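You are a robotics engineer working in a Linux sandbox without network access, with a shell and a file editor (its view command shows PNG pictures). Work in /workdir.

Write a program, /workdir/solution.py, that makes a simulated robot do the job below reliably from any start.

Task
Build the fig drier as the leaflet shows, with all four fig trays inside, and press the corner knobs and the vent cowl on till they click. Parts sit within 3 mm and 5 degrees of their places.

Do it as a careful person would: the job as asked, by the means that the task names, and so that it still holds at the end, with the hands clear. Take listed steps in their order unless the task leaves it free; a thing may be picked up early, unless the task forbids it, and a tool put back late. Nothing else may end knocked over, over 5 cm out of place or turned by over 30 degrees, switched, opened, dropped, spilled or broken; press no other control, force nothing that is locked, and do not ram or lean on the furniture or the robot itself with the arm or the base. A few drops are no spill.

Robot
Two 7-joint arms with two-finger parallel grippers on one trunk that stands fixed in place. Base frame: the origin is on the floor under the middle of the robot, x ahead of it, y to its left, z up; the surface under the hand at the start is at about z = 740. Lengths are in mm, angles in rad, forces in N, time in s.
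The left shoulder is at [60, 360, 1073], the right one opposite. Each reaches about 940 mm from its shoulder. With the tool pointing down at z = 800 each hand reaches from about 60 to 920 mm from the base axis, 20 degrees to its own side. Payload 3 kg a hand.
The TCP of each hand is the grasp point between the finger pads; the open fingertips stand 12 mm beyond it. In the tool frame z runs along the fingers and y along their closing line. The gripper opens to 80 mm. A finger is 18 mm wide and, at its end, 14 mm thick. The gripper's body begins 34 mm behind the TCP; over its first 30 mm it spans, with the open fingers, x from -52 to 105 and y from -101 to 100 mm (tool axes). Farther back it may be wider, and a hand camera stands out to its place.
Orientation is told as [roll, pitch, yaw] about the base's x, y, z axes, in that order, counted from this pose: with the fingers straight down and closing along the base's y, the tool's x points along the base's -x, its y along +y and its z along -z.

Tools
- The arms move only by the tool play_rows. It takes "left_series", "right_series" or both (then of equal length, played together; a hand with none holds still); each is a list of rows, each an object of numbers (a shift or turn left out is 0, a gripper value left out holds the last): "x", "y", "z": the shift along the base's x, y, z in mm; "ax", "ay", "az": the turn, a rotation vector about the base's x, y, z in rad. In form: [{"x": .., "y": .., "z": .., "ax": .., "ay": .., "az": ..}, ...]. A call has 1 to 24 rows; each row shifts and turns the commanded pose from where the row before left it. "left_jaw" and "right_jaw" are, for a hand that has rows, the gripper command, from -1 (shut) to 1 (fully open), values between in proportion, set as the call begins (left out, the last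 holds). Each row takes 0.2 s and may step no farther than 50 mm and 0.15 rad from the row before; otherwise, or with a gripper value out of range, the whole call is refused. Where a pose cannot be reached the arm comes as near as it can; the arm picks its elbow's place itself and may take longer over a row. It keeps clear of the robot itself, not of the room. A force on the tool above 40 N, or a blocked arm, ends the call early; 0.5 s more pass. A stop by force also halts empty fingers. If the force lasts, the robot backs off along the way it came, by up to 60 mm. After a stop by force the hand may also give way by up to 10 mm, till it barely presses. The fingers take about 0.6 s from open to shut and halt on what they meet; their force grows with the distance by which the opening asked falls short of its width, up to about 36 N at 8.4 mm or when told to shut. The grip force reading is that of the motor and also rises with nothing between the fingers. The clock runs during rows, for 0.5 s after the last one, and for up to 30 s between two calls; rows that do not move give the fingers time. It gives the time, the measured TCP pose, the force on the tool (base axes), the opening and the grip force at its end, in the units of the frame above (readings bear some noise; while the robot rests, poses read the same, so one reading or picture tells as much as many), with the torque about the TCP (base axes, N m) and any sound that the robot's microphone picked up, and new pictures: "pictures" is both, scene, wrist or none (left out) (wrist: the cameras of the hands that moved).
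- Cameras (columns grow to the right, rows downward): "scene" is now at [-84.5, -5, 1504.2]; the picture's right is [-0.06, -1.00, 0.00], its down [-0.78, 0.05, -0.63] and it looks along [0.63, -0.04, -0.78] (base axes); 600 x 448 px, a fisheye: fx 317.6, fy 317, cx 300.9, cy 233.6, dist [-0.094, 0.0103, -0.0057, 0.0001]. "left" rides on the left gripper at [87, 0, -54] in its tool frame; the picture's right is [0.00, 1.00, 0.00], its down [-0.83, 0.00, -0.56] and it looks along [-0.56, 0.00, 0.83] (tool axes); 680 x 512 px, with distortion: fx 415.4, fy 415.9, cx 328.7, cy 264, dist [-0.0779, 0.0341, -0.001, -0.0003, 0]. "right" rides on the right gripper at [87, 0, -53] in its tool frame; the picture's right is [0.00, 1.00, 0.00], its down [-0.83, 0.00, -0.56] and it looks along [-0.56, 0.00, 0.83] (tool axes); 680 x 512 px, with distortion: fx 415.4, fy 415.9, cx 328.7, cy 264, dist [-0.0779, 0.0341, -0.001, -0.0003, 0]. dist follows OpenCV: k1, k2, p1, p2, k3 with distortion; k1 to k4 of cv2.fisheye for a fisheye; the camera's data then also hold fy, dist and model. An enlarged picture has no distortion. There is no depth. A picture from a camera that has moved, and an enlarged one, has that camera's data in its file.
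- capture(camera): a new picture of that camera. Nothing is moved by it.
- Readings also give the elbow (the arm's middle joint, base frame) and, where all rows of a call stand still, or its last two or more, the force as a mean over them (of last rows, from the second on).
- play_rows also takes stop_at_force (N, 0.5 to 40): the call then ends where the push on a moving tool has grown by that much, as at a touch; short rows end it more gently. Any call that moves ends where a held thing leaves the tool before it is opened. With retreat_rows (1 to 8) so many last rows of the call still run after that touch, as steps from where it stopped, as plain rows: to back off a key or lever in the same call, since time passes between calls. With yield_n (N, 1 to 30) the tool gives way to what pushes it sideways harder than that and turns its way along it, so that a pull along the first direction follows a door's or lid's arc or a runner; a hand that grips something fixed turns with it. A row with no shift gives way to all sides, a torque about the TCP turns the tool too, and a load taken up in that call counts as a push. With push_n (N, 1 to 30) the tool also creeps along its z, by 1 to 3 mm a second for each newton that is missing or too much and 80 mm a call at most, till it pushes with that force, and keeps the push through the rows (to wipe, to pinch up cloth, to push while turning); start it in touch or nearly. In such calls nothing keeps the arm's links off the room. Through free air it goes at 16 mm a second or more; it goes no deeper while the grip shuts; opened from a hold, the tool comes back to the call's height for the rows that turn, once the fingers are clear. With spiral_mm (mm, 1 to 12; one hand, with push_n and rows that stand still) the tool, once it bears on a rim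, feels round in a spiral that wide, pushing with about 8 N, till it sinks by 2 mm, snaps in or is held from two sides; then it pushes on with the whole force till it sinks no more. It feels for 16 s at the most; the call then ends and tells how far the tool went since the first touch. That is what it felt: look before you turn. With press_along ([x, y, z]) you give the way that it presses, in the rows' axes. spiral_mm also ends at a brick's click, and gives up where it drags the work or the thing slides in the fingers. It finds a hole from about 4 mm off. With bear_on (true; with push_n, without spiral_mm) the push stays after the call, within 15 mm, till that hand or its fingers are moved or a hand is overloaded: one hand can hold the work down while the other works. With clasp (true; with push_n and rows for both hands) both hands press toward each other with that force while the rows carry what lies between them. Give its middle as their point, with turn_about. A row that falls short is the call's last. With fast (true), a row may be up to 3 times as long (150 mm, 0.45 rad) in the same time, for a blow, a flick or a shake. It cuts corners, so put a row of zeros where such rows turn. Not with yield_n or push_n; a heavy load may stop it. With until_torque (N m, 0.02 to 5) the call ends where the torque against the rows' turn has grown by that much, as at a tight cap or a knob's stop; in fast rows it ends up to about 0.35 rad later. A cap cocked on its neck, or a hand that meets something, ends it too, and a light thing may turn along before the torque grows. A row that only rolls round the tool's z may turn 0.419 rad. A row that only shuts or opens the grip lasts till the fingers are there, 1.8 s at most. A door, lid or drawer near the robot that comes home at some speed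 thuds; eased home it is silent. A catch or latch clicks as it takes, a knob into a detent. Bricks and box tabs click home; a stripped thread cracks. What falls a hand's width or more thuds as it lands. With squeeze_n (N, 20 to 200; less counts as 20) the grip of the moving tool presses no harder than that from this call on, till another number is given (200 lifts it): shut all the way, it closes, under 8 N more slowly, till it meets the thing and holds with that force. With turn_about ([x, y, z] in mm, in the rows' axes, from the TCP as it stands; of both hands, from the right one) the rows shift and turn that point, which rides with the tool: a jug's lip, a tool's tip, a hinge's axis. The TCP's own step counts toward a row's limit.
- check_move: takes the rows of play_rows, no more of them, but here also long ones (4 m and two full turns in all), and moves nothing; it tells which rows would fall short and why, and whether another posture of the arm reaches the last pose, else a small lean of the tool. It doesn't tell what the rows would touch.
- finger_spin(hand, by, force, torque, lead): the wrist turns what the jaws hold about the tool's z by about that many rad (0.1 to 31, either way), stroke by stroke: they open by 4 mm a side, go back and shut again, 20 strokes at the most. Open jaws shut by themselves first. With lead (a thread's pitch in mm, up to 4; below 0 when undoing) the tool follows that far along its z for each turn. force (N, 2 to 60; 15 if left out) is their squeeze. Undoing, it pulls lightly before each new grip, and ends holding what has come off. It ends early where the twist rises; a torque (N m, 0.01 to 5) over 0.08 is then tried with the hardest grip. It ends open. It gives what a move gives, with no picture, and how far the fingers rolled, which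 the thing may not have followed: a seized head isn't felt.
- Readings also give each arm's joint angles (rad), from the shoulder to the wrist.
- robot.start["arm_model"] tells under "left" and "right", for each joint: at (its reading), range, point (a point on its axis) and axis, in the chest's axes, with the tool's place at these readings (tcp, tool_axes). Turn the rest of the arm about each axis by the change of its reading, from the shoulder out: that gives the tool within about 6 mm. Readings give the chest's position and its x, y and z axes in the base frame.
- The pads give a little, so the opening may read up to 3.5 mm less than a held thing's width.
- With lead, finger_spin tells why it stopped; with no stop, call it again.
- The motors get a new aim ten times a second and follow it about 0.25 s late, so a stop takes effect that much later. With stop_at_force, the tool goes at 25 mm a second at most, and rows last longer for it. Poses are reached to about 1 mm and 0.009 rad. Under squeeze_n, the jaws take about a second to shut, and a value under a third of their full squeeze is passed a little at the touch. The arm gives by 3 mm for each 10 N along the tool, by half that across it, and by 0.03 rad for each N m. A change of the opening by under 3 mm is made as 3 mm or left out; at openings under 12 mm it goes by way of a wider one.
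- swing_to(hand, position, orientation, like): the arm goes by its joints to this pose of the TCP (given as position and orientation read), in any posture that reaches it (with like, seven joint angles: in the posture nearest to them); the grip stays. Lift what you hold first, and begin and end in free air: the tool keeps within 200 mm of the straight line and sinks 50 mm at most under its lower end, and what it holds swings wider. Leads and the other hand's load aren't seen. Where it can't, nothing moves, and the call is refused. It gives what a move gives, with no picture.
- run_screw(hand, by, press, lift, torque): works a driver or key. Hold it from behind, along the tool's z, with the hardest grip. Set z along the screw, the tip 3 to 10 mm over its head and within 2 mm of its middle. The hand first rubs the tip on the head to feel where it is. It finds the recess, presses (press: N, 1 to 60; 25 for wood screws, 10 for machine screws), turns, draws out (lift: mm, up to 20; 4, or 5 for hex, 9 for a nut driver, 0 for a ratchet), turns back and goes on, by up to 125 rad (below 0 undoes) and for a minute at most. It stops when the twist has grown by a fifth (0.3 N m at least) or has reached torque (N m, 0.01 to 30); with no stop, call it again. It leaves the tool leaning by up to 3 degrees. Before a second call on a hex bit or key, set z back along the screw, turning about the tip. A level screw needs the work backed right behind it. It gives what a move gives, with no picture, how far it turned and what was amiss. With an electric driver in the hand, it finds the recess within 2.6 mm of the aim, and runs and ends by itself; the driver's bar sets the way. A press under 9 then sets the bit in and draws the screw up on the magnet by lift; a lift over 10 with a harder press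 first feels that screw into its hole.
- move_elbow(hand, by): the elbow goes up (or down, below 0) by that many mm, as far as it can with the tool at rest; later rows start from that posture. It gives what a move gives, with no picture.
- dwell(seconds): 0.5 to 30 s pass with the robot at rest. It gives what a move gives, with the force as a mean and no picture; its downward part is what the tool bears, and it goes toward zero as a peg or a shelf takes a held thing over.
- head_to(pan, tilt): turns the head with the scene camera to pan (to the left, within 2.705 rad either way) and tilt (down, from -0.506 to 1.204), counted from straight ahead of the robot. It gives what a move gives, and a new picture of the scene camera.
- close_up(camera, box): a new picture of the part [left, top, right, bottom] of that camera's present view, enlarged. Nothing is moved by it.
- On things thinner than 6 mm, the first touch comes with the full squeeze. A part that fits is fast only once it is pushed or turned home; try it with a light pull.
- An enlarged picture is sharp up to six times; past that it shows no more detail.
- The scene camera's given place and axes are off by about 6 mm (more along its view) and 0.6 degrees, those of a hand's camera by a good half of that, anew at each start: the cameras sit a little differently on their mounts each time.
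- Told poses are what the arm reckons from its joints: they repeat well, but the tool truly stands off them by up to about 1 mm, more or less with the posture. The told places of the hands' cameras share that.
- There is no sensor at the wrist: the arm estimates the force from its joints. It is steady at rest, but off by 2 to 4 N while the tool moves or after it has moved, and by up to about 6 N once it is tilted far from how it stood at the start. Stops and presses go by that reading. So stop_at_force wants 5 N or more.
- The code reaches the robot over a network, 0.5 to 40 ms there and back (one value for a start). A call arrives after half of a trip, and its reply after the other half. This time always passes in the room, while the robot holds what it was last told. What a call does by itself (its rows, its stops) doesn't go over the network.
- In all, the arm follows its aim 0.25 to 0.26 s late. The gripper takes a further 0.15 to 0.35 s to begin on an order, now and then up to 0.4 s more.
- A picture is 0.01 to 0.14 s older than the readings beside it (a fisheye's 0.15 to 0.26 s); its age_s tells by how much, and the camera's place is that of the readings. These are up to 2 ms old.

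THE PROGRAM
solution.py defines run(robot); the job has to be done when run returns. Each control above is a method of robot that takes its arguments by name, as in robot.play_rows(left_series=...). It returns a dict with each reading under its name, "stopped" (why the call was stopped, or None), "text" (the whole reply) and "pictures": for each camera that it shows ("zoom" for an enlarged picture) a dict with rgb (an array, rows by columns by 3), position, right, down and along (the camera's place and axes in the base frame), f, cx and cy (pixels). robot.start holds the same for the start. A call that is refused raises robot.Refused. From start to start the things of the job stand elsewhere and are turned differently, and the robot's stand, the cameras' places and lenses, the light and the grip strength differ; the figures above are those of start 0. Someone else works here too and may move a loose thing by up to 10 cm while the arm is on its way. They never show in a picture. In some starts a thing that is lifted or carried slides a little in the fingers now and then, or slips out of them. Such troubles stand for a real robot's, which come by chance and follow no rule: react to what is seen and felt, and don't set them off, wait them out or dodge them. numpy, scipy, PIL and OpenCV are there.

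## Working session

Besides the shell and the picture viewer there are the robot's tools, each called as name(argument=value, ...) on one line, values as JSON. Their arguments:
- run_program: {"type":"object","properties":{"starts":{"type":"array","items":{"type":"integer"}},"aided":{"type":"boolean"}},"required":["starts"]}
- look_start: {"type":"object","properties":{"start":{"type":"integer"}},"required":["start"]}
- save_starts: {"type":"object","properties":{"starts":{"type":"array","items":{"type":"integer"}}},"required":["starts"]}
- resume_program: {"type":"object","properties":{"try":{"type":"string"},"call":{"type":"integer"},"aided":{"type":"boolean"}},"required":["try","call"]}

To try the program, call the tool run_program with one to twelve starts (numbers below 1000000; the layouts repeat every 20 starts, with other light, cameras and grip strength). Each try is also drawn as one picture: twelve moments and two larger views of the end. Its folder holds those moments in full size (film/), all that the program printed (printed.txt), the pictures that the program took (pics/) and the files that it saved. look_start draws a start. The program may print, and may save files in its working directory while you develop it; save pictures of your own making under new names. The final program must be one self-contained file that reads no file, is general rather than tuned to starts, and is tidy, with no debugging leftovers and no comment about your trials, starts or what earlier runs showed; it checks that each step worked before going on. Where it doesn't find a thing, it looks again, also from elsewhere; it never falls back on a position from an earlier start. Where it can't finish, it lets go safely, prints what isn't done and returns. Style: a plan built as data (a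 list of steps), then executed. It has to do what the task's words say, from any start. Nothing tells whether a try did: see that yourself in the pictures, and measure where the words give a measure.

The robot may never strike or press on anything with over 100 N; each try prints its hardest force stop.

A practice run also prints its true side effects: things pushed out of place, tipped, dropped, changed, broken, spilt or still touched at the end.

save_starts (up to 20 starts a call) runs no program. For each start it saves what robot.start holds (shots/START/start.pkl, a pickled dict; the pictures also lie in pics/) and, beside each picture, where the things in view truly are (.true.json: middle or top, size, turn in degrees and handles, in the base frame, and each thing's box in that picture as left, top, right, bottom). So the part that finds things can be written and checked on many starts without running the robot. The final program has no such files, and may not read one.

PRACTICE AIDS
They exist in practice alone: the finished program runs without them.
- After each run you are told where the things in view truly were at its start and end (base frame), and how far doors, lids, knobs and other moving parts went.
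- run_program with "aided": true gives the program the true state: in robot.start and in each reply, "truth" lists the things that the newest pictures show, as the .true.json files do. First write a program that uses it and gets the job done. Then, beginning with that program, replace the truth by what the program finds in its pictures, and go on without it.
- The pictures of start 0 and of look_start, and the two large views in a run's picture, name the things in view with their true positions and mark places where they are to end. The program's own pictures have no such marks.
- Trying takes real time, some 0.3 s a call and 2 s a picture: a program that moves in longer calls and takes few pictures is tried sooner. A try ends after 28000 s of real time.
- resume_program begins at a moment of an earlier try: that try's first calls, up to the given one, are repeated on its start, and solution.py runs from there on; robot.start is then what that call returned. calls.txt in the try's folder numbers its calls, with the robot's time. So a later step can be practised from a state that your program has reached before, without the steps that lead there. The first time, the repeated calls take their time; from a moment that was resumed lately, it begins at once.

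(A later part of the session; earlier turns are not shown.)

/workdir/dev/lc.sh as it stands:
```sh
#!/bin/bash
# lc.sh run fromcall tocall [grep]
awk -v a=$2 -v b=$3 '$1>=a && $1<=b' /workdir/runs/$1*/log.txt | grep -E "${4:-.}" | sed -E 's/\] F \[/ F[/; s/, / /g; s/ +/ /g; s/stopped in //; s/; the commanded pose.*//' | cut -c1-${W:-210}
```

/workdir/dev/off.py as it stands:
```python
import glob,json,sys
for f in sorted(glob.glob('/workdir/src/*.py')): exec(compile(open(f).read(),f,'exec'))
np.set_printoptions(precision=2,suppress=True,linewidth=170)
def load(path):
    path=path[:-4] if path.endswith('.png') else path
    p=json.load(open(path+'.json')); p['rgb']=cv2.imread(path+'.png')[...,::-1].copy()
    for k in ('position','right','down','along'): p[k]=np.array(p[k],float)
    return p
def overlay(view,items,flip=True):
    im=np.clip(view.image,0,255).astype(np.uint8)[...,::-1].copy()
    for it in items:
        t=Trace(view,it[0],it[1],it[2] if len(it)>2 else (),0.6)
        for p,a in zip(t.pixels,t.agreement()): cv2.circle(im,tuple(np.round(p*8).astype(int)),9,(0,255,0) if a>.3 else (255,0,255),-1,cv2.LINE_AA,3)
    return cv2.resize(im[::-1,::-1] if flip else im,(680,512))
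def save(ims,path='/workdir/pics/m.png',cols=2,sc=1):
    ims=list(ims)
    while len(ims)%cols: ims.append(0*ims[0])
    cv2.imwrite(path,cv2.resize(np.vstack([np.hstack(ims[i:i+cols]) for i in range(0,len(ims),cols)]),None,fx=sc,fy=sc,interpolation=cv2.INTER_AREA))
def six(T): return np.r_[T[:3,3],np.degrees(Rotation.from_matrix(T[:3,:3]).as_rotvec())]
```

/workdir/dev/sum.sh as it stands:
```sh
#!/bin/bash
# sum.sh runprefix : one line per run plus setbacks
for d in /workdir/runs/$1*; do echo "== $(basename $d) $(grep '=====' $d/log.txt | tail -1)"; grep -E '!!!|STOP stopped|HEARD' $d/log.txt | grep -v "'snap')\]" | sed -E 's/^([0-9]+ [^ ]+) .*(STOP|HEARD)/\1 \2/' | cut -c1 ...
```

```bash
cd /workdir && cat dev/trace.py; cat dev/mt.py; cat dev/hd.py; W=170 N=60 dev/sum.sh 034_start19
```

```text
# ======================= development tracer (never part of the final program)
import pickle, os, sys, traceback, time as _time
np.set_printoptions(precision=2, suppress=True, linewidth=200)
_L = open('log.txt', 'w')
_S = dict(calls=0, pics=0, truth={}, last=None, builder=None)
def log(*a):
    print(_S['calls'], *a, file=_L); _L.flush()
def six(T):
    s = step_of(T); return np.r_[s[:3], np.degrees(s[3:])]
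def who(n=2, k=2):
    f = sys._getframe(n); out = []
    while f and len(out) < k:
        if f.f_code.co_name not in ('play', 'move', 'call', '<lambda>', 'wrapped_', '<listcomp>', 'fit', '_fit', '<genexpr>', 'go', 'lift'): out.append(f.f_code.co_name)
        f = f.f_back
    return '<'.join(out)
class Spy:
    def __init__(s, r): s.r = r; s.start = r.start; s.Refused = r.Refused
    def __getattr__(s, name):
        def call(**k):
            r = getattr(s.r, name)(**k); _S['calls'] += 1
            if r.get('truth'): _S['last'] = r['truth']
            if name != 'play_rows' and r.get('heard'): log(name, 'HEARD', r['heard'])
            if name in ('move_elbow', 'swing_to'): log(name, k['hand'][0], f"t{r['clock']}", r[k['hand'] + '_position'], r[k['hand'] + '_elbow'], r[k['hand'] + '_joint angles'], r['stopped'] or '')
            if name == 'close_up': _S.setdefault('shots', []).append({k: v for k, v in r['pictures']['zoom'].items() if k != 'rgb'})
            if name == 'play_rows':
                h = 'left' if 'left_series' in k else 'right'; rows = k[h + '_series']
                d = np.array([sum(q.get(c, 0) for q in rows) for c in 'xyz'])
                extra = [l for l in r['text'].split('\n') if l.split(':')[0] not in r] + ([('HEARD', r['heard'])] if r.get('heard') else [])
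                log(who(), h[0], f"t{r['clock']}", len(rows), np.round(d, 1), '->', r[h + '_position'], r[h + '_orientation'], 'F', r[h + '_wrist_force'], 'w', r[h + '_width'], ('STOP ' + ('touch ' + r['stopped'][11:17] if 'as much as was asked' in r['stopped'] else r['stopped'][:200])) if r['stopped'] else '', extra or '')
            return r
        return call
def draw(sights, poses, tag):
    ims = {}
    for (view, shape, blockers), pose in zip(sights, poses):
        im = ims.setdefault(id(view), np.ascontiguousarray(np.asarray(view.picture['rgb'], np.uint8)[..., ::-1])); t = Trace(view, shape, pose, blockers, 0.6)
        for p, a in zip(t.pixels, t.agreement()): cv2.circle(im, tuple(np.round(p * 8).astype(int)), 7, (0, 255, 0) if a > .3 else (255, 0, 255), -1, cv2.LINE_AA, 3)
    for i, im in enumerate(ims.values()): cv2.imwrite(f"o{_S['calls']:04d}_{tag}{i}.jpg", im[::-1, ::-1] if im.shape[1] == 680 else im, [cv2.IMWRITE_JPEG_QUALITY, 85])
_adjust, _fit0 = adjust, fit
def name_of(shape): return next((k for k, v in globals().items() if v is shape and k.isupper()), 'DRIER')
def near_truth(shape, pose):
    n = {'BASE': 'drier base', 'DRIER': 'drier base', 'ROOF': 'drier roof', 'TRAY': 'fig tray', 'KNOB': 'corner knob', 'COWL': 'vent cowl', 'FRAME': 'side frame', 'SCREEN': 'fly screen'}.get(name_of(shape))
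    T = [t for t in _S['last'] or [] if t['name'] == n]
    if not T: return ''
    c = moved(pose, (6.5, 0, 0)) if n == 'side frame' else pose[:3, 3]
    t = min(T, key=lambda t: np.linalg.norm(c - (*t['centre'][:2], t['foot_top_z'][0])))
    return f"true {t['centre'][:2]} z{t['foot_top_z'][0]} yaw{t['yaw']} tilt{t['tilt']}"
def _fit(views, shape, guess, spread, blockers=(), reaches=COARSE, starts=(None,)):
    pose, q = _fit0(views, shape, guess, spread, blockers, reaches, starts)
    w = who(1, 2)
    if _S.get('fits') is not None: _S['fits'].append((pose, q))
    elif 'enter' not in w and 'locate' not in w and 'scan' not in w:
        log('  fit', w, name_of(shape), f'q={q:.2f}', fmt(six(pose)), 'd', fmt(six(inverse(guess) @ pose)), near_truth(shape, pose))
        if len(views) == 1 and 'calibrate' not in w: draw([(views[0], shape, blockers)], [pose], name_of(shape))
    return pose, q
fmt = lambda v: '[' + ' '.join(f'{x:.1f}' for x in v) + ']'
def report(w, sights, place, u, tr, n=1):
    k = 1 if len(sights) > 1 else 0; P = place(u); U = u.reshape(-1, 6) * [1, 1, 1, 57.3, 57.3, 57.3]
    log('  adj', w, name_of(sights[k][1]), f'n{n} q', ' '.join(f'{agreement_of([t]):.2f}' for t in tr), *map(fmt, U[:2]), 'at', fmt(six(P[k])), *(['rel', fmt(six(inverse(P[0]) @ P[1]))] if k else []), near_truth(sights[k][1], P[k]))
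    draw(sights, P, 'm_' + name_of(sights[k][1]))
def adjust_(sights, place, spread, reaches=COARSE, start=None):
    u, tr = _adjust(sights, place, spread, reaches, start)
    w = sys._getframe(1).f_code.co_name
    if w == 'attempt':
        P = place(u); _S.setdefault('attempts', []).append((sights, lambda u, P=P: P, u, tr))
    elif w not in ('fit', '<listcomp>'): report(who(2, 1), sights, place, u, tr)
    return u, tr
fit, adjust = _fit, adjust_
_KINDS = {k.name: k for k in (*ON_TABLE, FRAMES, SCREENS)}
_GRIPS = {id(g): (k.name, i) for k in _KINDS.values() for i, g in enumerate(k.grips)}
import io
class Pk(pickle.Pickler):
    def persistent_id(s, x):
        if isinstance(x, Kind): return ('kind', x.name)
        if isinstance(x, Grip) and id(x) in _GRIPS: return ('grip', *_GRIPS[id(x)])
        if isinstance(x, Spy): return ('robot',)
        if isinstance(x, View): return ('view', {**x.picture, 'rgb': None})
        if isinstance(x, dict) and 'pictures' in x: return ('reply', {k: v for k, v in x.items() if k != 'pictures'})
        if isinstance(x, type) and x.__name__ in ('Part', 'Arm', 'Builder', 'Grip'): return ('cls', x.__name__)
class Un(pickle.Unpickler):
    def persistent_load(s, p):
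        if p[0] == 'kind': return _KINDS[p[1]]
        if p[0] == 'grip': return _KINDS[p[1]].grips[p[2]]
        if p[0] == 'robot': return s.robot
        if p[0] == 'view': return View({**p[1], 'rgb': np.zeros((512, 680, 3), np.uint8)})
        return p[1] if p[0] == 'reply' else globals()[p[1]]
def frozen(x):
    f = io.BytesIO(); Pk(f).dump(x); return f.getvalue()
def thawed(data, robot=None):
    u = Un(io.BytesIO(data)); u.robot = robot; return u.load()
def dump(b, number, name=None): open(name or f'state{number:02d}.pkl', 'wb').write(frozen((b, number, _S['calls'])))
_measure = Scout.measure
def measure(self, arm, part):
    st = dict(state=frozen((self, arm, part)), calls=_S['calls']); _S['shots'] = st['shots'] = []
    _S['attempts'] = A = []; out = None; w = who(2, 1)
    try:
        out = _measure(self, arm, part); return out
    finally:
        if A:
            key = (lambda a: -agreement_of(a[3][1::2])) if out is None else (lambda a: np.abs(inverse(a[1](0)[0]) @ a[1](0)[1] - out).sum())
            report(w, *min(A, key=key), n=len(A))
        st['truth'] = _S['last']; pickle.dump(st, open('measures.pkl', 'ab')); _S['shots'] = []
Scout.measure = measure
def pack(views): return [dict(pic={**v.picture, 'rgb': cv2.imencode('.png', np.asarray(v.picture['rgb'], np.uint8))[1]}, err=inverse(v.told) @ v.pose, hands=[(s.boxes, p) for s, p in v.hands]) for v in views]
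def unpack(L): return [View({**d['pic'], 'rgb': cv2.imdecode(d['pic']['rgb'], 1)}, d['err'], [(Shape(meshes=s), p) for s, p in d['hands']]) for d in L]
_around, _inspect, _recover = Scout.views_around, Scout.inspect, Scout.recover
def views_around(self, point, radius):
    c = _S['calls']; views = _S['views'] = _around(self, point, radius); f = sys._getframe(1)
    pickle.dump(dict(state=frozen((self, f.f_locals['part'])), views=pack(views), point=point, guess=f.f_locals.get('guess'), truth=_S['last']), open(f"{'hunt' if radius > 250 else 'insp'}{_S['calls']:04d}.pkl", 'wb'))
    log('  views', f.f_code.co_name, len(views), 'from call', c, fmt(point)); return views
def inspect(self, part, guesses):
    _S['fits'] = F = []; t = _time.time(); ok = _inspect(self, part, guesses); _S['fits'] = None
    F.sort(key=lambda r: -r[1]); k = part.kind
    log('!!! inspect', k.name, ok, 'q', fmt([100 * r[1] for r in F[:4]]), 'mid', fmt(moved(F[0][0], k.middle)), 'tilt %.0f' % np.degrees(tilt_of(part.pose if ok else F[0][0])), near_truth(k.shape, at(*moved(F[0][0], k.middle))), f'{_time.time() - t:.0f}s')
    draw([(v, k.shape, self.blockers(part, F[0][0])) for v in _S['views']], [F[0][0]] * 9, 'insp')
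    return ok
def recover(self, part):
    dump(self, _S['step'], f"lost{_S['calls']:04d}.pkl"); _recover(self, part); dump(self, _S['step'], f"found{_S['calls']:04d}.pkl")
Scout.views_around, Scout.inspect, Scout.recover = views_around, inspect, recover
_close, _play = Handler.close_on, Arm.play
def close_on(self, arm, part, grip):
    log('  grip', arm.name, part.kind.name, _GRIPS.get(id(grip), (0, 'rough'))[1], 'pinch' * grip.pinch, 'tilt %.2f' % tilt_of(part.pose @ grip.pose))
    first = not part.stray; _close(self, arm, part, grip)
    if DROPS and first and _S['rng'].random() < DROPS.get(part.kind.name.split()[1], 0) and _S.setdefault('drops', 0) < DROPS['most']:
        _S['drop'] = int(_S['rng'].integers(*DROPS['rows']))
def play(self, rows, **options):
    n = _S.get('drop')
    if n is None or not self.load: _S['drop'] = n if self.mate.load else None; return _play(self, rows, **options)
    if n >= len(rows) or options: _S['drop'] = max(0, n - len(rows)); return _play(self, rows, **options)
    _S['drop'] = None; _S['drops'] += 1
    if n: _play(self, rows[:n])
    log('!!! harness opens the jaws', self.load.kind.name, fmt(self.held()[:3, 3]))
    self.read(self.robot.play_rows(**{self.name + '_series': rows[n:n + 2], self.name + '_jaw': (self.grip.width + 12) / 40 - 1}))
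    self.read(self.robot.dwell(seconds=1.0)); self.load.lost = True
    raise Setback(f"the {self.let_go().kind.name} was dropped by the harness")
Handler.close_on, Arm.play = close_on, play
def restore(robot, path):
    b, number, _S['calls'] = thawed(open(path, 'rb').read(), robot); return b, number
_locate = Scout.locate
def locate(self, arm, holder):
    old = holder.pose; _S['fits'] = F = []
    try: _locate(self, arm, holder)
    finally: _S['fits'] = None; log('  locate', holder.kind.name, fmt([100 * r[1] for r in F]), fmt(six(holder.pose)), 'd', fmt(six(inverse(old) @ holder.pose)))
Scout.locate = locate
_print = print
def print(*a, **k):
    _print(*a, **k)
    if 'file' not in k: log('!!!', *a)
def run(robot):
    robot = Spy(robot); t0 = _time.time()
    _S['rng'] = np.random.default_rng(int(np.asarray(robot.start['pictures']['left']['rgb']).sum() if 'left' in robot.start.get('pictures', {}) else 0) + SEED)
    builder, first = restore(robot, RESUME) if RESUME else (Builder(robot), 0)
    try:
        for number, step in list(enumerate(PLAN))[first:]:
            _S['step'] = number; dump(builder, number); log('=====', number, step[0], f'{_time.time() - t0:.0f}s')
            if number >= STOP: break
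            ok = carry_out(builder, *step)
            if number in (0, 3):
                for p in builder.parts: log('   part', p.kind.name, six(p.pose)[[0, 1, 2, 5]], near_truth(p.kind.shape, p.pose))
                log('   mounts', six(builder.left.mount_error), six(builder.right.mount_error), six(builder.head_error))
            if not ok:
                print('FAILED at', number, step[0]); break
        else: print('built')
    except Exception:
        print(traceback.format_exc()[-900:])
import sys,glob,cv2,numpy as np
# mt.py run cols scale n1 n2 ... (overlay numbers, or pN for raw picture N, or fN for film frame)
run=glob.glob('/workdir/runs/'+sys.argv[1]+'*')[0];cols=int(sys.argv[2]);sc=float(sys.argv[3]);ims=[]
for a in sys.argv[4:]:
    fs=sorted(glob.glob(f'{run}/pics/{int(a[1:]):03d}_*.png') if a[0]=='p' else glob.glob(f'{run}/film/{int(a[1:]):02d}*.png') if a[0]=='f' else glob.glob(f'{run}/o{int(a):04d}_*.jpg'))
    for f in fs:
        im=cv2.imread(f)
        if a[0]=='p' and im.shape[1]==680: im=im[::-1,::-1]
        im=cv2.resize(im,(680,512)).copy();cv2.putText(im,f.split('/')[-1],(4,16),0,.55,(255,255,0),2);ims.append(im)
while len(ims)%cols: ims.append(0*ims[0])
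cv2.imwrite('/workdir/pics/m.png',cv2.resize(np.vstack([np.hstack(ims[i:i+cols]) for i in range(0,len(ims),cols)]),None,fx=sc,fy=sc,interpolation=cv2.INTER_AREA))
exec(open('/workdir/dev/off.py').read())
import os,time;os.chdir('/tmp');exec(open('/workdir/dev/trace.py').read())
fit,adjust=_fit0,_adjust
def pk(path):
    d=pickle.load(open(glob.glob('/workdir/runs/'+path+'*')[0],'rb'));d['b'],d['part']=thawed(d['state']);d['views']=unpack(d['views']);return d
== 034_start19 74 ===== 5 peg the nearer side frame into the base 159s
90 !!! harness opens the jaws side frame [834.9 -388.5 886.0]
91 cross<travel HEARD', 'thud')]
93 !!! peg the nearer side frame into the base: the side frame was dropped by the harness
116 !!! inspect side frame False q [17.8 17.3 16.8 16.6] mid [674.3 -201.4 813.4] tilt 93 true [835.0, -236.0] z748.0 yaw90.0 tilt0 43s
130 !!! inspect side frame False q [18.9 17.9 17.7 17.3] mid [706.1 -183.8 806.1] tilt 72 true [835.0, -236.0] z748.0 yaw90.0 tilt0 49s
149 !!! inspect side frame False q [23.6 19.8 19.8 18.7] mid [655.7 -165.1 786.1] tilt 90 true [835.0, -236.0] z748.0 yaw90.0 tilt0 57s
172 !!! inspect side frame False q [22.2 19.6 17.9 17.4] mid [701.4 -309.6 846.4] tilt 92 true [835.0, -236.0] z748.0 yaw90.0 tilt0 31s
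181 !!! inspect side frame False q [20.8 20.7 20.4 20.3] mid [699.4 -288.5 907.6] tilt 28 true [835.0, -236.0] z748.0 yaw90.0 tilt0 32s
192 !!! inspect side frame False q [17.5 17.0 16.7 16.5] mid [686.1 -292.3 860.6] tilt 15 true [835.0, -236.0] z748.0 yaw90.0 tilt0 36s
218 !!! inspect side frame False q [39.8 38.4 30.9 27.2] mid [668.2 -79.2 723.3] tilt 91 true [835.0, -236.0] z748.0 yaw90.0 tilt0 36s
229 !!! inspect side frame False q [24.7 22.8 21.2 18.7] mid [653.2 -47.1 780.1] tilt 90 true [835.0, -236.0] z748.0 yaw90.0 tilt0 41s
249 !!! inspect side frame False q [21.6 21.0 19.7 19.1] mid [656.2 -2.2 752.4] tilt 92 true [835.0, -236.0] z748.0 yaw90.0 tilt0 31s
260 !!! inspect side frame False q [22.8 21.0 17.0 16.7] mid [653.2 9.1 779.5] tilt 89 true [835.0, -236.0] z748.0 yaw90.0 tilt0 36s
279 !!! inspect side frame False q [23.7 22.0 21.6 21.1] mid [621.7 279.6 893.5] tilt 103 true [835.0, -236.0] z748.0 yaw90.0 tilt0 28s
290 !!! inspect side frame False q [24.6 23.9 22.1 22.0] mid [644.7 348.2 890.3] tilt 103 true [835.0, -236.0] z748.0 yaw90.0 tilt0 36s
300 !!! inspect side frame False q [25.3 25.2 24.2 23.9] mid [649.7 319.7 929.6] tilt 88 true [835.0, -236.0] z748.0 yaw90.0 tilt0 34s
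300 !!! peg the nearer side frame into the base: a side frame is nowhere to be seen
321 !!! inspect side frame False q [18.0 17.5 17.4 17.1] mid [711.2 -204.4 814.3] tilt 94 true [835.0, -236.0] z748.0 yaw90.0 tilt0 41s
337 !!! inspect side frame False q [18.2 17.2 17.0 16.5] mid [664.1 -165.1 779.3] tilt 129 true [835.0, -236.0] z748.0 yaw90.0 tilt0 50s
356 !!! inspect side frame False q [20.5 19.8 19.6 19.6] mid [676.6 -271.8 873.3] tilt 90 true [835.0, -236.0] z748.0 yaw90.0 tilt0 28s
365 !!! inspect side frame False q [22.6 21.9 21.5 21.4] mid [733.4 -293.0 915.2] tilt 153 true [835.0, -236.0] z748.0 yaw90.0 tilt0 30s
376 !!! inspect side frame False q [33.7 17.8 17.7 17.5] mid [659.7 -276.7 873.9] tilt 88 true [835.0, -236.0] z748.0 yaw90.0 tilt0 34s
402 !!! inspect side frame False q [20.3 19.7 19.6 18.8] mid [653.4 -70.4 780.2] tilt 89 true [835.0, -236.0] z748.0 yaw90.0 tilt0 38s
413 !!! inspect side frame False q [17.5 17.1 16.3 16.1] mid [646.7 -23.3 775.0] tilt 90 true [835.0, -236.0] z748.0 yaw90.0 tilt0 36s
433 !!! inspect side frame False q [24.8 19.6 18.2 17.1] mid [655.4 -10.8 758.2] tilt 109 true [835.0, -236.0] z748.0 yaw90.0 tilt0 31s
453 !!! inspect side frame False q [21.7 21.7 20.9 20.7] mid [628.9 325.0 904.5] tilt 72 true [835.0, -236.0] z748.0 yaw90.0 tilt0 30s
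466 !!! inspect side frame False q [24.1 23.5 23.4 23.4] mid [645.7 297.1 902.8] tilt 90 true [835.0, -236.0] z748.0 yaw90.0 tilt0 40s
475 !!! inspect side frame False q [25.6 24.2 24.2 23.5] mid [699.4 322.7 909.4] tilt 48 true [835.0, -236.0] z748.0 yaw90.0 tilt0 33s
475 !!! peg the nearer side frame into the base: a side frame is nowhere to be seen
498 !!! inspect side frame False q [19.2 18.8 18.5 18.2] mid [689.7 -170.5 798.6] tilt 138 true [835.0, -236.0] z748.0 yaw90.0 tilt0 47s
512 !!! inspect side frame False q [18.6 18.3 17.4 16.8] mid [688.5 -196.2 822.4] tilt 112 true [835.0, -236.0] z748.0 yaw90.0 tilt0 48s
526 !!! inspect side frame False q [32.6 31.1 28.5 26.0] mid [909.1 -734.0 799.2] tilt 100 true [1004.0, -300.0] z729.0 yaw51.0 tilt103 24s
534 !!! inspect side frame False q [22.4 21.4 20.8 20.6] mid [710.4 -290.8 899.0] tilt 6 true [835.0, -236.0] z748.0 yaw90.0 tilt0 34s
543 !!! inspect side frame False q [20.9 20.3 20.3 20.2] mid [679.6 -266.9 882.3] tilt 82 true [835.0, -236.0] z748.0 yaw90.0 tilt0 34s
570 !!! inspect side frame False q [40.6 37.6 27.0 26.2] mid [665.9 -93.2 733.9] tilt 95 true [835.0, -236.0] z748.0 yaw90.0 tilt0 36s
581 !!! inspect side frame False q [22.6 22.1 19.5 18.9] mid [652.9 -53.3 765.4] tilt 92 true [835.0, -236.0] z748.0 yaw90.0 tilt0 41s
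601 !!! inspect side frame False q [26.0 24.2 22.8 20.0] mid [652.6 -25.3 745.9] tilt 90 true [835.0, -236.0] z748.0 yaw90.0 tilt0 35s
621 !!! inspect side frame False q [23.7 22.9 22.0 21.9] mid [628.0 291.8 897.7] tilt 81 true [835.0, -236.0] z748.0 yaw90.0 tilt0 34s
630 !!! inspect side frame False q [27.6 25.3 24.4 22.9] mid [660.3 305.6 880.7] tilt 138 true [835.0, -236.0] z748.0 yaw90.0 tilt0 36s
640 !!! inspect side frame False q [27.0 24.7 24.3 24.2] mid [672.7 315.2 940.4] tilt 126 true [835.0, -236.0] z748.0 yaw90.0 tilt0 35s
640 !!! peg the nearer side frame into the base: a side frame is nowhere to be seen
663 !!! inspect side frame False q [18.0 17.4 17.4 16.4] mid [676.4 -184.7 797.8] tilt 89 true [835.0, -236.0] z748.0 yaw90.0 tilt0 44s
681 !!! inspect side frame False q [18.4 17.0 16.9 16.8] mid [685.8 -154.3 758.5] tilt 122 true [835.0, -236.0] z748.0 yaw90.0 tilt0 55s
700 !!! inspect side frame False q [23.1 22.9 22.7 21.7] mid [688.3 -264.7 872.1] tilt 91 true [835.0, -236.0] z748.0 yaw90.0 tilt0 27s
709 !!! inspect side frame False q [21.2 21.1 21.1 20.9] mid [722.4 -288.6 889.3] tilt 30 true [835.0, -236.0] z748.0 yaw90.0 tilt0 31s
714 !!! inspect side frame True q [45.0 27.8 26.7 26.2] mid [898.6 -728.0 782.9] tilt 76 true [1004.0, -300.0] z729.0 yaw51.0 tilt103 29s
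725 !!! peg the nearer side frame into the base: the side frame is not where it was
734 !!! inspect side frame False q [27.9 27.7 26.6 26.6] mid [825.1 -758.7 827.8] tilt 35 true [1004.0, -300.0] z729.0 yaw51.0 tilt103 18s
738 !!! inspect side frame False q [41.5 28.5 22.1 22.0] mid [860.9 -789.0 801.2] tilt 85 true [1004.0, -300.0] z729.0 yaw51.0 tilt103 22s
742 !!! inspect side frame False q [37.9 28.3 28.2 27.9] mid [795.1 -739.9 801.8] tilt 99 true [1004.0, -300.0] z729.0 yaw51.0 tilt103 21s
759 !!! inspect side frame False q [22.9 21.9 20.5 20.4] mid [693.9 -270.1 862.1] tilt 103 true [835.0, -236.0] z748.0 yaw90.0 tilt0 27s
768 !!! inspect side frame False q [21.0 20.7 20.6 20.5] mid [710.1 -294.8 903.5] tilt 9 true [835.0, -236.0] z748.0 yaw90.0 tilt0 31s
773 !!! inspect side frame True q [42.2 34.3 30.3 27.2] mid [908.8 -732.4 776.9] tilt 92 true [1004.0, -300.0] z729.0 yaw51.0 tilt103 26s
790 !!! harness opens the jaws side frame [829.8 -222.1 898.5]
791 cross<travel HEARD', 'thud')]
793 !!! peg the nearer side frame into the base: the side frame was dropped by the harness
804 !!! inspect side frame True q [44.9 44.2 37.8 37.5] mid [949.9 -256.7 781.8] tilt 147 true [1004.0, -300.0] z729.0 yaw52.0 tilt103 12s
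806 !!! peg the nearer side frame into the base: no side frame can be reached
806 !!! peg the nearer side frame into the base: no side frame can be reached
806 !!! peg the nearer side frame into the base: no side frame can be reached
```

```bash
cd /workdir && ls runs/034_start19/film; ls runs/034_start19/ | grep -E "^o0(09|10|11)" ; W=200 dev/lc.sh 034_start19 74 100
```

```text
00_0s.png
01_42s.png
02_101s.png
03_143s.png
04_259s.png
05_394s.png
06_664s.png
07_953s.png
08_1176s.png
09_1387s.png
10_1724s.png
11_2002s.png
o0116_insp0.jpg
o0116_insp1.jpg
o0116_insp2.jpg
o0116_insp3.jpg
o0116_insp4.jpg
o0116_insp5.jpg
74 put_down<shift l t128.4 4 [-0.5 3.2 34.8] -> [806.8 397.2 789.5] [0.014 -0.084 -1.567 F[0.7 -0.3 -3.2] w 28.4 
74 ===== 5 peg the nearer side frame into the base 159s
75 cross<withdraw l t133.5 20 [-299.2 -201.4 421.2] -> [507.9 196.6 1210.9] [0.007 -0.449 -1.002 F[-1.7 -1.9 -0.7] w 28.4 
76 move_elbow l t135.2 [507.9 197.1 1210.2] [-9.0 358.2 1391.9] [0.112 -0.466 0.122 2.29 0.422 1.018 -0.942] 
77 cross<travel r t138.9 16 [431.2 314.9 85. ] -> [761.3 -305.0 1136.5] [-0.002 0.002 0.0 F[-1.8 0.6 -0.1] w 79.9 
78 locate rack [60.3 39.0 17.6] [836.1 -304.5 737.5 -0.0 0.1 90.1] d [-0.0 4.6 3.3 0.0 0.1 -0.0]
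79 set_jaws<pick r t143.1 2 [0. 0. 0.] -> [761.7 -304.5 1136.3] [0.0 0.0 0.0 F[-1.4 0.6 0.2] w 37.6 
80 cross<travel r t145.2 8 [ 54.7 -85.3 -164.5] -> [815.8 -390.0 971.0] [0.002 0.005 0.001 F[-0.5 0.4 0.3] w 37.6 
81 cross<travel r t146.1 2 [ 0.6 0.2 -40.4] -> [816.1 -389.7 931.3] [0.0 0.003 0.001 F[0.1 0.7 0.4] w 37.6 
81 grip right side frame 0 tilt 0.00
82 fit sight<close_on FRAME q=0.77 [835.1 -389.4 762.0 -0.1 0.1 90.1] d [0.6 1.2 2.4 -0.0 0.0 -0.0] true [835.0 -384.0] z748.0 yaw-90.0 tilt0
83 settle<close_on r t146.9 1 [-1. 0.6 -7.3] -> [815.5 -389.8 924.4] [0.0 -0.001 0.002 F[0.8 0.8 1.0] w 37.6 
84 settle<close_on r t147.6 1 [0. 1. 0.] -> [815.3 -388.5 924.0] [0.0 -0.003 0.002 F[0.3 0.5 0.7] w 37.6 
85 settle<close_on r t148.3 1 [ 0. -1. 0.] -> [815.4 -389.7 924.0] [0.0 -0.003 0.002 F[0.1 0.3 0.4] w 37.6 
86 settle<close_on r t149.1 1 [0. 1. 0.] -> [815.6 -388.7 924.1] [0.0 -0.003 0.002 F[0.1 0.4 0.2] w 37.6 
87 feel<close_on r t151.0 7 [ -0. -0. -26.] -> [815.5 -388.9 898.3] [0.0 -0.003 0.002 F[0.2 -0.3 1.3] w 37.6 
88 set_jaws<close_on r t152.3 2 [0. 0. 0.] -> [815.5 -389.0 898.1] [0.0 -0.003 0.002 F[0.0 -0.2 1.3] w 15.8 
89 pick<fetch r t153.4 3 [ 0. 0. 30.] -> [814.9 -388.9 927.3] [0.002 -0.001 0.002 F[0.9 0.8 -1.6] w 15.8 
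90 cross<travel r t154.6 3 [ 0. 0. 95.5] -> [814.9 -388.6 1022.0] [0.0 0.0 0.003 F[0.2 0.1 -1.5] w 15.8 
90 !!! harness opens the jaws side frame [834.9 -388.5 886.0]
91 cross<travel r t156.0 2 [-20.7 31.3 31.8] -> [794.1 -357.3 1055.1] [-0.002 -0.001 0.003 F[0.5 0.7 0.2] w 27.7 [('HEARD' 'thud')]
93 set_jaws<let_go r t158.8 2 [0. 0. 0.] -> [794.1 -357.4 1055.0] [-0.002 -0.001 0.002 F[0.5 0.7 0.2] w 37.8 
93 !!! peg the nearer side frame into the base: the side frame was dropped by the harness
94 set_jaws<views_around r t160.2 2 [0. 0. 0.] -> [794.1 -357.4 1055.0] [-0.002 -0.001 0.002 F[0.6 0.7 0.2] w 79.9 
95 cross<travel r t162.9 11 [-54.6 109.7 8. ] -> [739.5 -247.8 1063.2] [-0.007 -0.203 -0.946 F[-0.3 -0.1 0.8] w 79.9 
97 cross<travel r t165.5 10 [ -52.8 -103.8 -0.2] -> [686.6 -351.3 1063.1] [0.007 -0.197 -0.002 F[0.4 1.2 1.1] w 79.9 
99 cross<travel r t168.0 10 [ 54. -103.7 -0.1] -> [740.5 -455.0 1063.6] [-0.004 -0.201 0.955 F[0.8 1.1 1.2] w 79.9 
100 views recover 3 from call 93 [814.1 -351.0 789.8]
```

View /workdir/runs/034_start19/film.png

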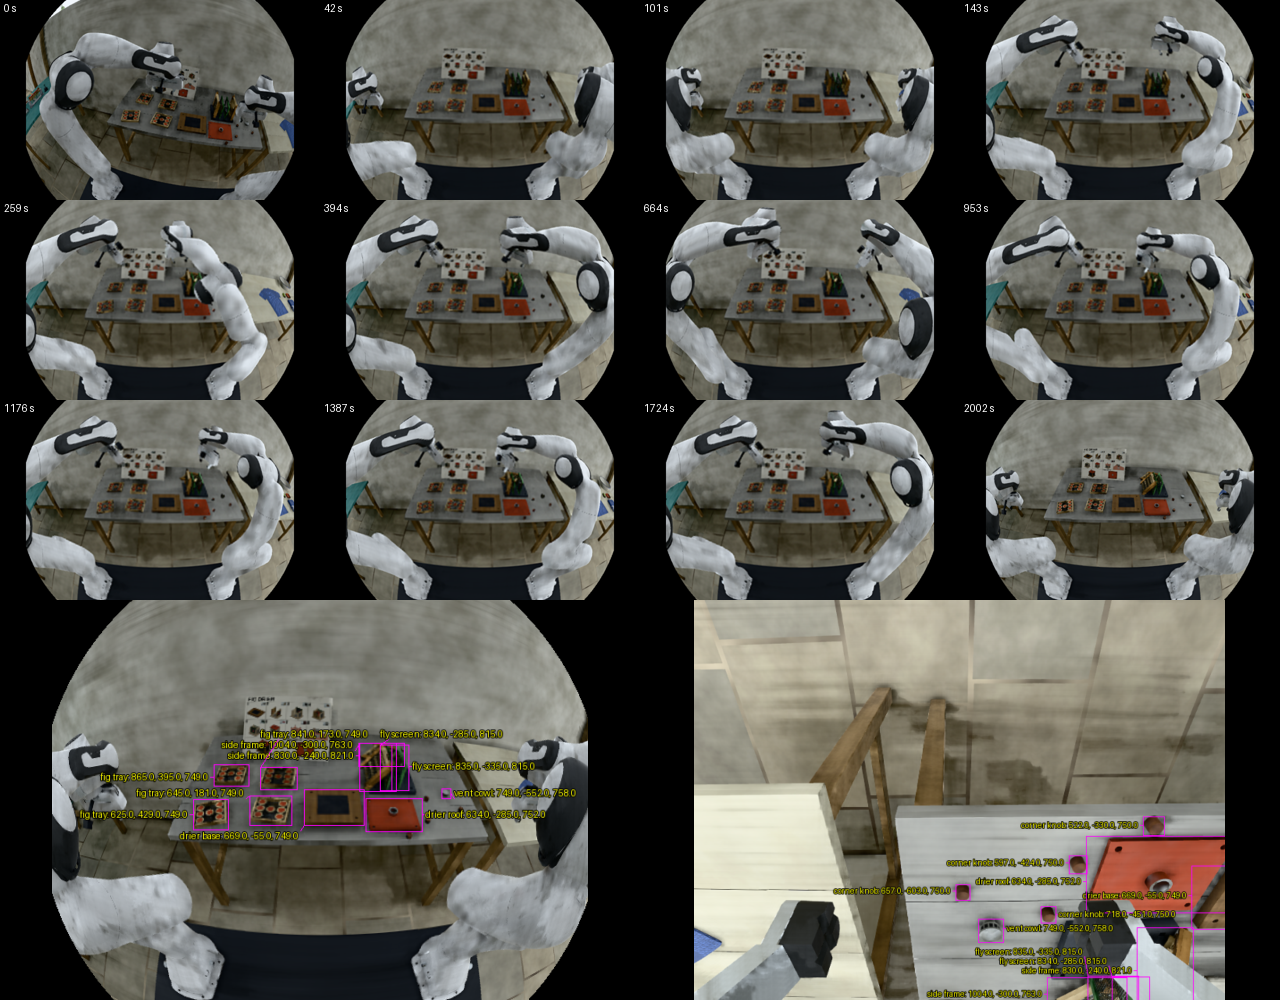

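```bash
cd /workdir && grep -n "not where it was" runs/034_start0/log.txt | head -3; W=200 dev/lc.sh 034_start0 0 9999 "grip |adj|fit sight|!!!" | tail -48 | head -30
```

```text
414:403 !!! slide the back screen down: the fly screen is not where it was
427:418 !!! slide the back screen down: the fly screen is not where it was
440:433 !!! slide the back screen down: the fly screen is not where it was
383 grip right fly screen 69 tilt 0.06
384 fit sight<close_on SCREEN q=0.81 [689.2 -198.0 810.1 70.3 73.7 69.6] d [-0.1 -1.1 0.4 -0.1 -0.2 -0.1] true [766.0 -195.0] z740.0 yaw3.0 tilt3
396 adj sight_load SCREEN n1 q 0.70 0.55 [-0.1 0.7 -0.9 -0.1 0.3 -0.4] at [602.9 213.9 853.5 11.2 62.0 148.0] rel [0.0 0.0 0.0 -0.0 0.0 -0.0] true [620.0 258.0] z809.0 yaw70.0 tilt44
399 adj sight_load SCREEN n1 q 0.75 0.44 [-0.2 -0.4 1.0 -0.0 -0.6 -0.1] at [603.2 214.0 854.2 11.2 61.2 148.2] rel [0.0 0.0 0.0 -0.0 0.0 0.0] true [620.0 258.0] z809.0 yaw70.0 tilt44
401 grip left fly screen 2 tilt 0.78
402 fit sight<close_on SCREEN q=0.82 [605.5 218.3 863.1 11.2 63.9 147.5] d [-0.6 2.8 9.8 1.9 0.4 0.1] true [620.0 259.0] z809.0 yaw70.0 tilt44
403 !!! slide the back screen down: the fly screen is not where it was
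411 adj sight_load SCREEN n1 q 0.72 0.57 [1.0 -0.3 -0.8 0.1 0.5 0.1] at [603.1 213.8 854.0 11.2 62.3 148.5] rel [0.0 0.0 0.0 -0.0 0.0 0.0] true [620.0 258.0] z810.0 yaw70.0 tilt44
414 adj sight_load SCREEN n1 q 0.67 0.55 [0.6 -0.3 1.1 -0.1 0.3 -0.3] at [602.9 213.0 855.1 11.5 62.5 148.2] rel [-0.0 0.0 0.0 -0.0 -0.0 0.0] true [620.0 259.0] z810.0 yaw70.0 tilt44
416 grip left fly screen 2 tilt 0.80
417 fit sight<close_on SCREEN q=0.78 [605.6 217.8 863.3 11.1 64.2 148.1] d [-0.8 2.0 9.6 1.1 0.7 0.2] true [620.0 259.0] z810.0 yaw70.0 tilt44
418 !!! slide the back screen down: the fly screen is not where it was
426 adj sight_load SCREEN n1 q 0.78 0.57 [-1.1 0.5 -1.7 0.1 -0.5 0.3] at [602.9 215.1 853.5 10.3 61.3 149.4] rel [0.0 0.0 0.0 -0.0 -0.0 0.0] true [619.0 259.0] z810.0 yaw71.0 tilt45
429 adj sight_load SCREEN n1 q 0.73 0.46 [0.4 -0.7 0.7 -0.1 0.6 -0.3] at [602.9 213.6 854.2 10.7 62.1 148.9] rel [0.0 -0.0 -0.0 -0.0 -0.0 0.0] true [619.0 259.0] z810.0 yaw71.0 tilt45
431 grip left fly screen 2 tilt 0.79
432 fit sight<close_on SCREEN q=0.80 [605.0 220.0 862.1 10.6 62.9 148.9] d [0.1 0.9 10.3 0.5 0.3 0.2] true [619.0 259.0] z810.0 yaw71.0 tilt45
433 !!! slide the back screen down: the fly screen is not where it was
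441 adj sight_load SCREEN n1 q 0.73 0.54 [0.1 0.5 0.2 0.4 -0.0 0.2] at [602.7 213.5 855.3 10.7 62.2 149.2] rel [-0.0 0.0 0.0 -0.0 -0.0 0.0] true [619.0 259.0] z811.0 yaw71.0 tilt45
444 adj sight_load SCREEN n1 q 0.76 0.57 [0.1 -0.0 0.0 -0.2 -0.5 -0.2] at [603.1 214.5 855.5 10.7 61.3 149.2] rel [0.0 0.0 0.0 0.0 -0.0 -0.0] true [619.0 259.0] z811.0 yaw71.0 tilt45
446 grip left fly screen 2 tilt 0.78
447 fit sight<close_on SCREEN q=0.78 [606.7 222.9 864.0 10.2 61.6 149.6] d [-0.5 -0.5 12.5 0.0 0.4 0.2] true [619.0 259.0] z811.0 yaw71.0 tilt45
448 !!! slide the back screen down: the fly screen is not where it was
456 adj sight_load SCREEN n1 q 0.74 0.59 [-0.3 0.1 -0.2 0.1 0.5 0.1] at [602.9 212.9 854.1 10.9 62.0 148.7] rel [0.0 -0.0 -0.0 -0.0 -0.0 -0.0] true [620.0 258.0] z810.0 yaw71.0 tilt45
459 adj sight_load SCREEN n1 q 0.61 0.52 [2.5 -0.2 0.3 -0.1 1.2 -0.2] at [602.8 212.2 856.0 11.3 63.6 147.9] rel [-0.0 0.0 0.0 -0.0 -0.0 -0.0] true [620.0 258.0] z809.0 yaw71.0 tilt45
461 grip left fly screen 2 tilt 0.81
462 fit sight<close_on SCREEN q=0.83 [605.7 218.2 862.8 10.8 63.3 148.4] d [-0.6 0.3 9.5 -0.4 0.4 0.2] true [620.0 258.0] z809.0 yaw71.0 tilt45
463 !!! slide the back screen down: the fly screen is not where it was
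471 adj sight_load SCREEN n1 q 0.59 0.65 [0.8 -0.3 2.4 0.2 0.3 0.3] at [602.4 211.3 858.0 11.2 63.5 148.3] rel [-0.0 0.0 0.0 0.0 0.0 -0.0] true [619.0 257.0] z810.0 yaw70.0 tilt45
474 adj sight_load SCREEN n1 q 0.59 0.60 [0.2 0.1 -1.0 -0.1 0.1 -0.4] at [602.1 212.0 857.4 11.8 63.5 148.0] rel [-0.0 -0.0 -0.0 0.0 -0.0 -0.0] true [619.0 258.0] z810.0 yaw70.0 tilt45
476 grip left fly screen 2 tilt 0.81
```

```bash
cd /workdir && python3 dev/mt.py 034_start0 3 0.7 396 399 402
```

```text
(no output)
```

View /workdir/pics/m.png

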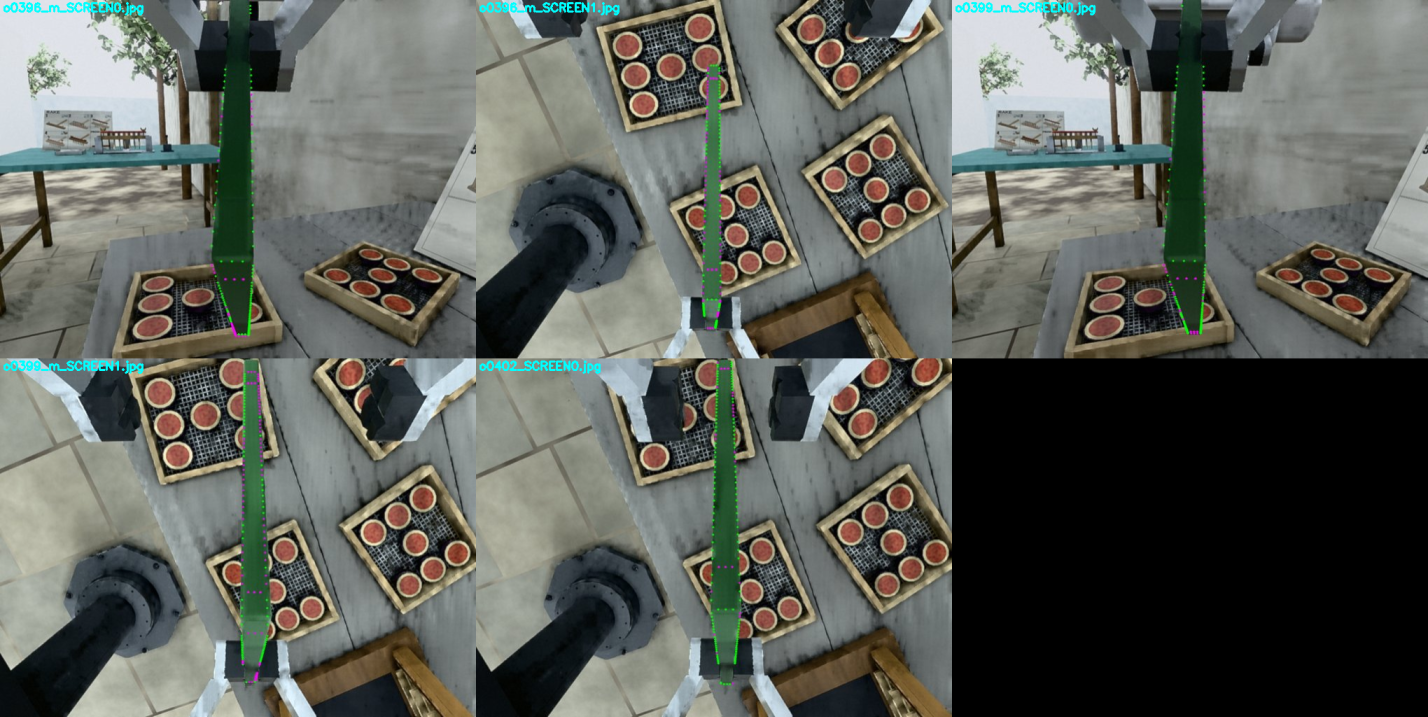

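```bash
cd /workdir && W=170 N=30 dev/sum.sh 034_start9; grep -n "grip .* fly screen" runs/034_start9/log.txt | head
```

```text
== 034_start9 271 ===== 9 slide the back screen down 475s
157 !!! harness opens the jaws side frame [523.8 15.7 761.9]
160 !!! draw the base within reach: the side frame was dropped by the harness
194 !!! inspect side frame True q [61.7 61.6 46.4 39.6] mid [564.0 15.1 831.5] tilt 0 true [563.0, 15.0] z744.0 yaw-180.0 tilt0 43s
284 !!! harness opens the jaws fly screen [814.7 -258.3 908.1]
285 cross<travel HEARD', 'thud')]
287 !!! slide the back screen down: the fly screen was dropped by the harness
307 !!! inspect fly screen True q [53.6 53.5 49.3 47.1] mid [755.3 -149.0 761.8] tilt 101 true [754.0, -149.0] z743.0 yaw23.0 tilt100 23s
419 !!! inspect fly screen True q [49.7 49.6 46.8 46.6] mid [621.5 -107.8 797.3] tilt 67 true [629.0, -113.0] z748.0 yaw97.0 tilt102 30s
433 !!! slide the back screen down: the fingers missed the fly screen
469 !!! inspect fly screen True q [47.3 45.9 45.0 44.8] mid [622.6 -109.4 799.9] tilt 56 true [630.0, -114.0] z748.0 yaw97.0 tilt91 36s
486 pick<bring_nearer STOP stopped in row 3 (right hand): the held thing left the tool; the commanded pose is now the measured one 
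487 !!! slide the back screen down: the fly screen slipped out of the fingers
522 !!! inspect fly screen True q [43.8 41.1 40.8 39.9] mid [637.4 -110.2 798.7] tilt 57 true [629.0, -116.0] z748.0 yaw96.0 tilt90 30s
538 !!! slide the back screen down: the fingers missed the fly screen
573 !!! inspect fly screen True q [47.6 47.5 43.8 43.1] mid [633.2 -104.0 784.8] tilt 68 true [625.0, -110.0] z748.0 yaw95.0 tilt90 31s
584 !!! slide the back screen down: the fingers met something beside the fly screen
621 !!! inspect fly screen True q [45.5 45.1 44.6 44.6] mid [626.9 -110.5 781.7] tilt 92 true [626.0, -110.0] z748.0 yaw95.0 tilt91 30s
641 cross<hand_over STOP stopped in row 3 (right hand): the held thing left the tool; the commanded pose is now the measured one 
642 !!! slide the back screen down: the fly screen slipped out of the fingers
678 !!! inspect fly screen True q [46.9 46.6 40.1 40.0] mid [633.3 -108.4 782.0] tilt 106 true [632.0, -107.0] z748.0 yaw102.0 tilt106 29s
691 !!! slide the back screen down: the fingers missed the fly screen
728 !!! inspect fly screen True q [44.5 44.4 43.4 43.4] mid [633.1 -107.9 782.2] tilt 100 true [632.0, -107.0] z748.0 yaw103.0 tilt99 31s
737 !!! slide the back screen down: the fly screen is not where it was
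772 !!! inspect fly screen True q [46.6 46.6 42.7 40.6] mid [633.1 -108.0 782.3] tilt 100 true [632.0, -107.0] z748.0 yaw103.0 tilt99 31s
782 !!! slide the back screen down: the fly screen is not where it was
818 !!! inspect fly screen True q [42.8 42.7 42.0 41.7] mid [633.5 -107.9 782.9] tilt 100 true [632.0, -107.0] z748.0 yaw103.0 tilt99 32s
827 !!! slide the back screen down: the fly screen is not where it was
827 !!! FAILED at 9 slide the back screen down
318:277   grip right fly screen 0  tilt 0.00
351:313   grip right fly screen 80 pinch tilt 0.20
367:362   grip left fly screen 68  tilt 0.79
415:426   grip right fly screen 88 pinch tilt 0.46
457:478   grip right fly screen 86 pinch tilt 0.60
500:531   grip right fly screen 86 pinch tilt 0.58
540:580   grip right fly screen 88 pinch tilt 0.39
579:628   grip right fly screen 86 pinch tilt 0.37
625:685   grip right fly screen 80 pinch tilt 0.32
666:735   grip right fly screen 78 pinch tilt 0.32
```

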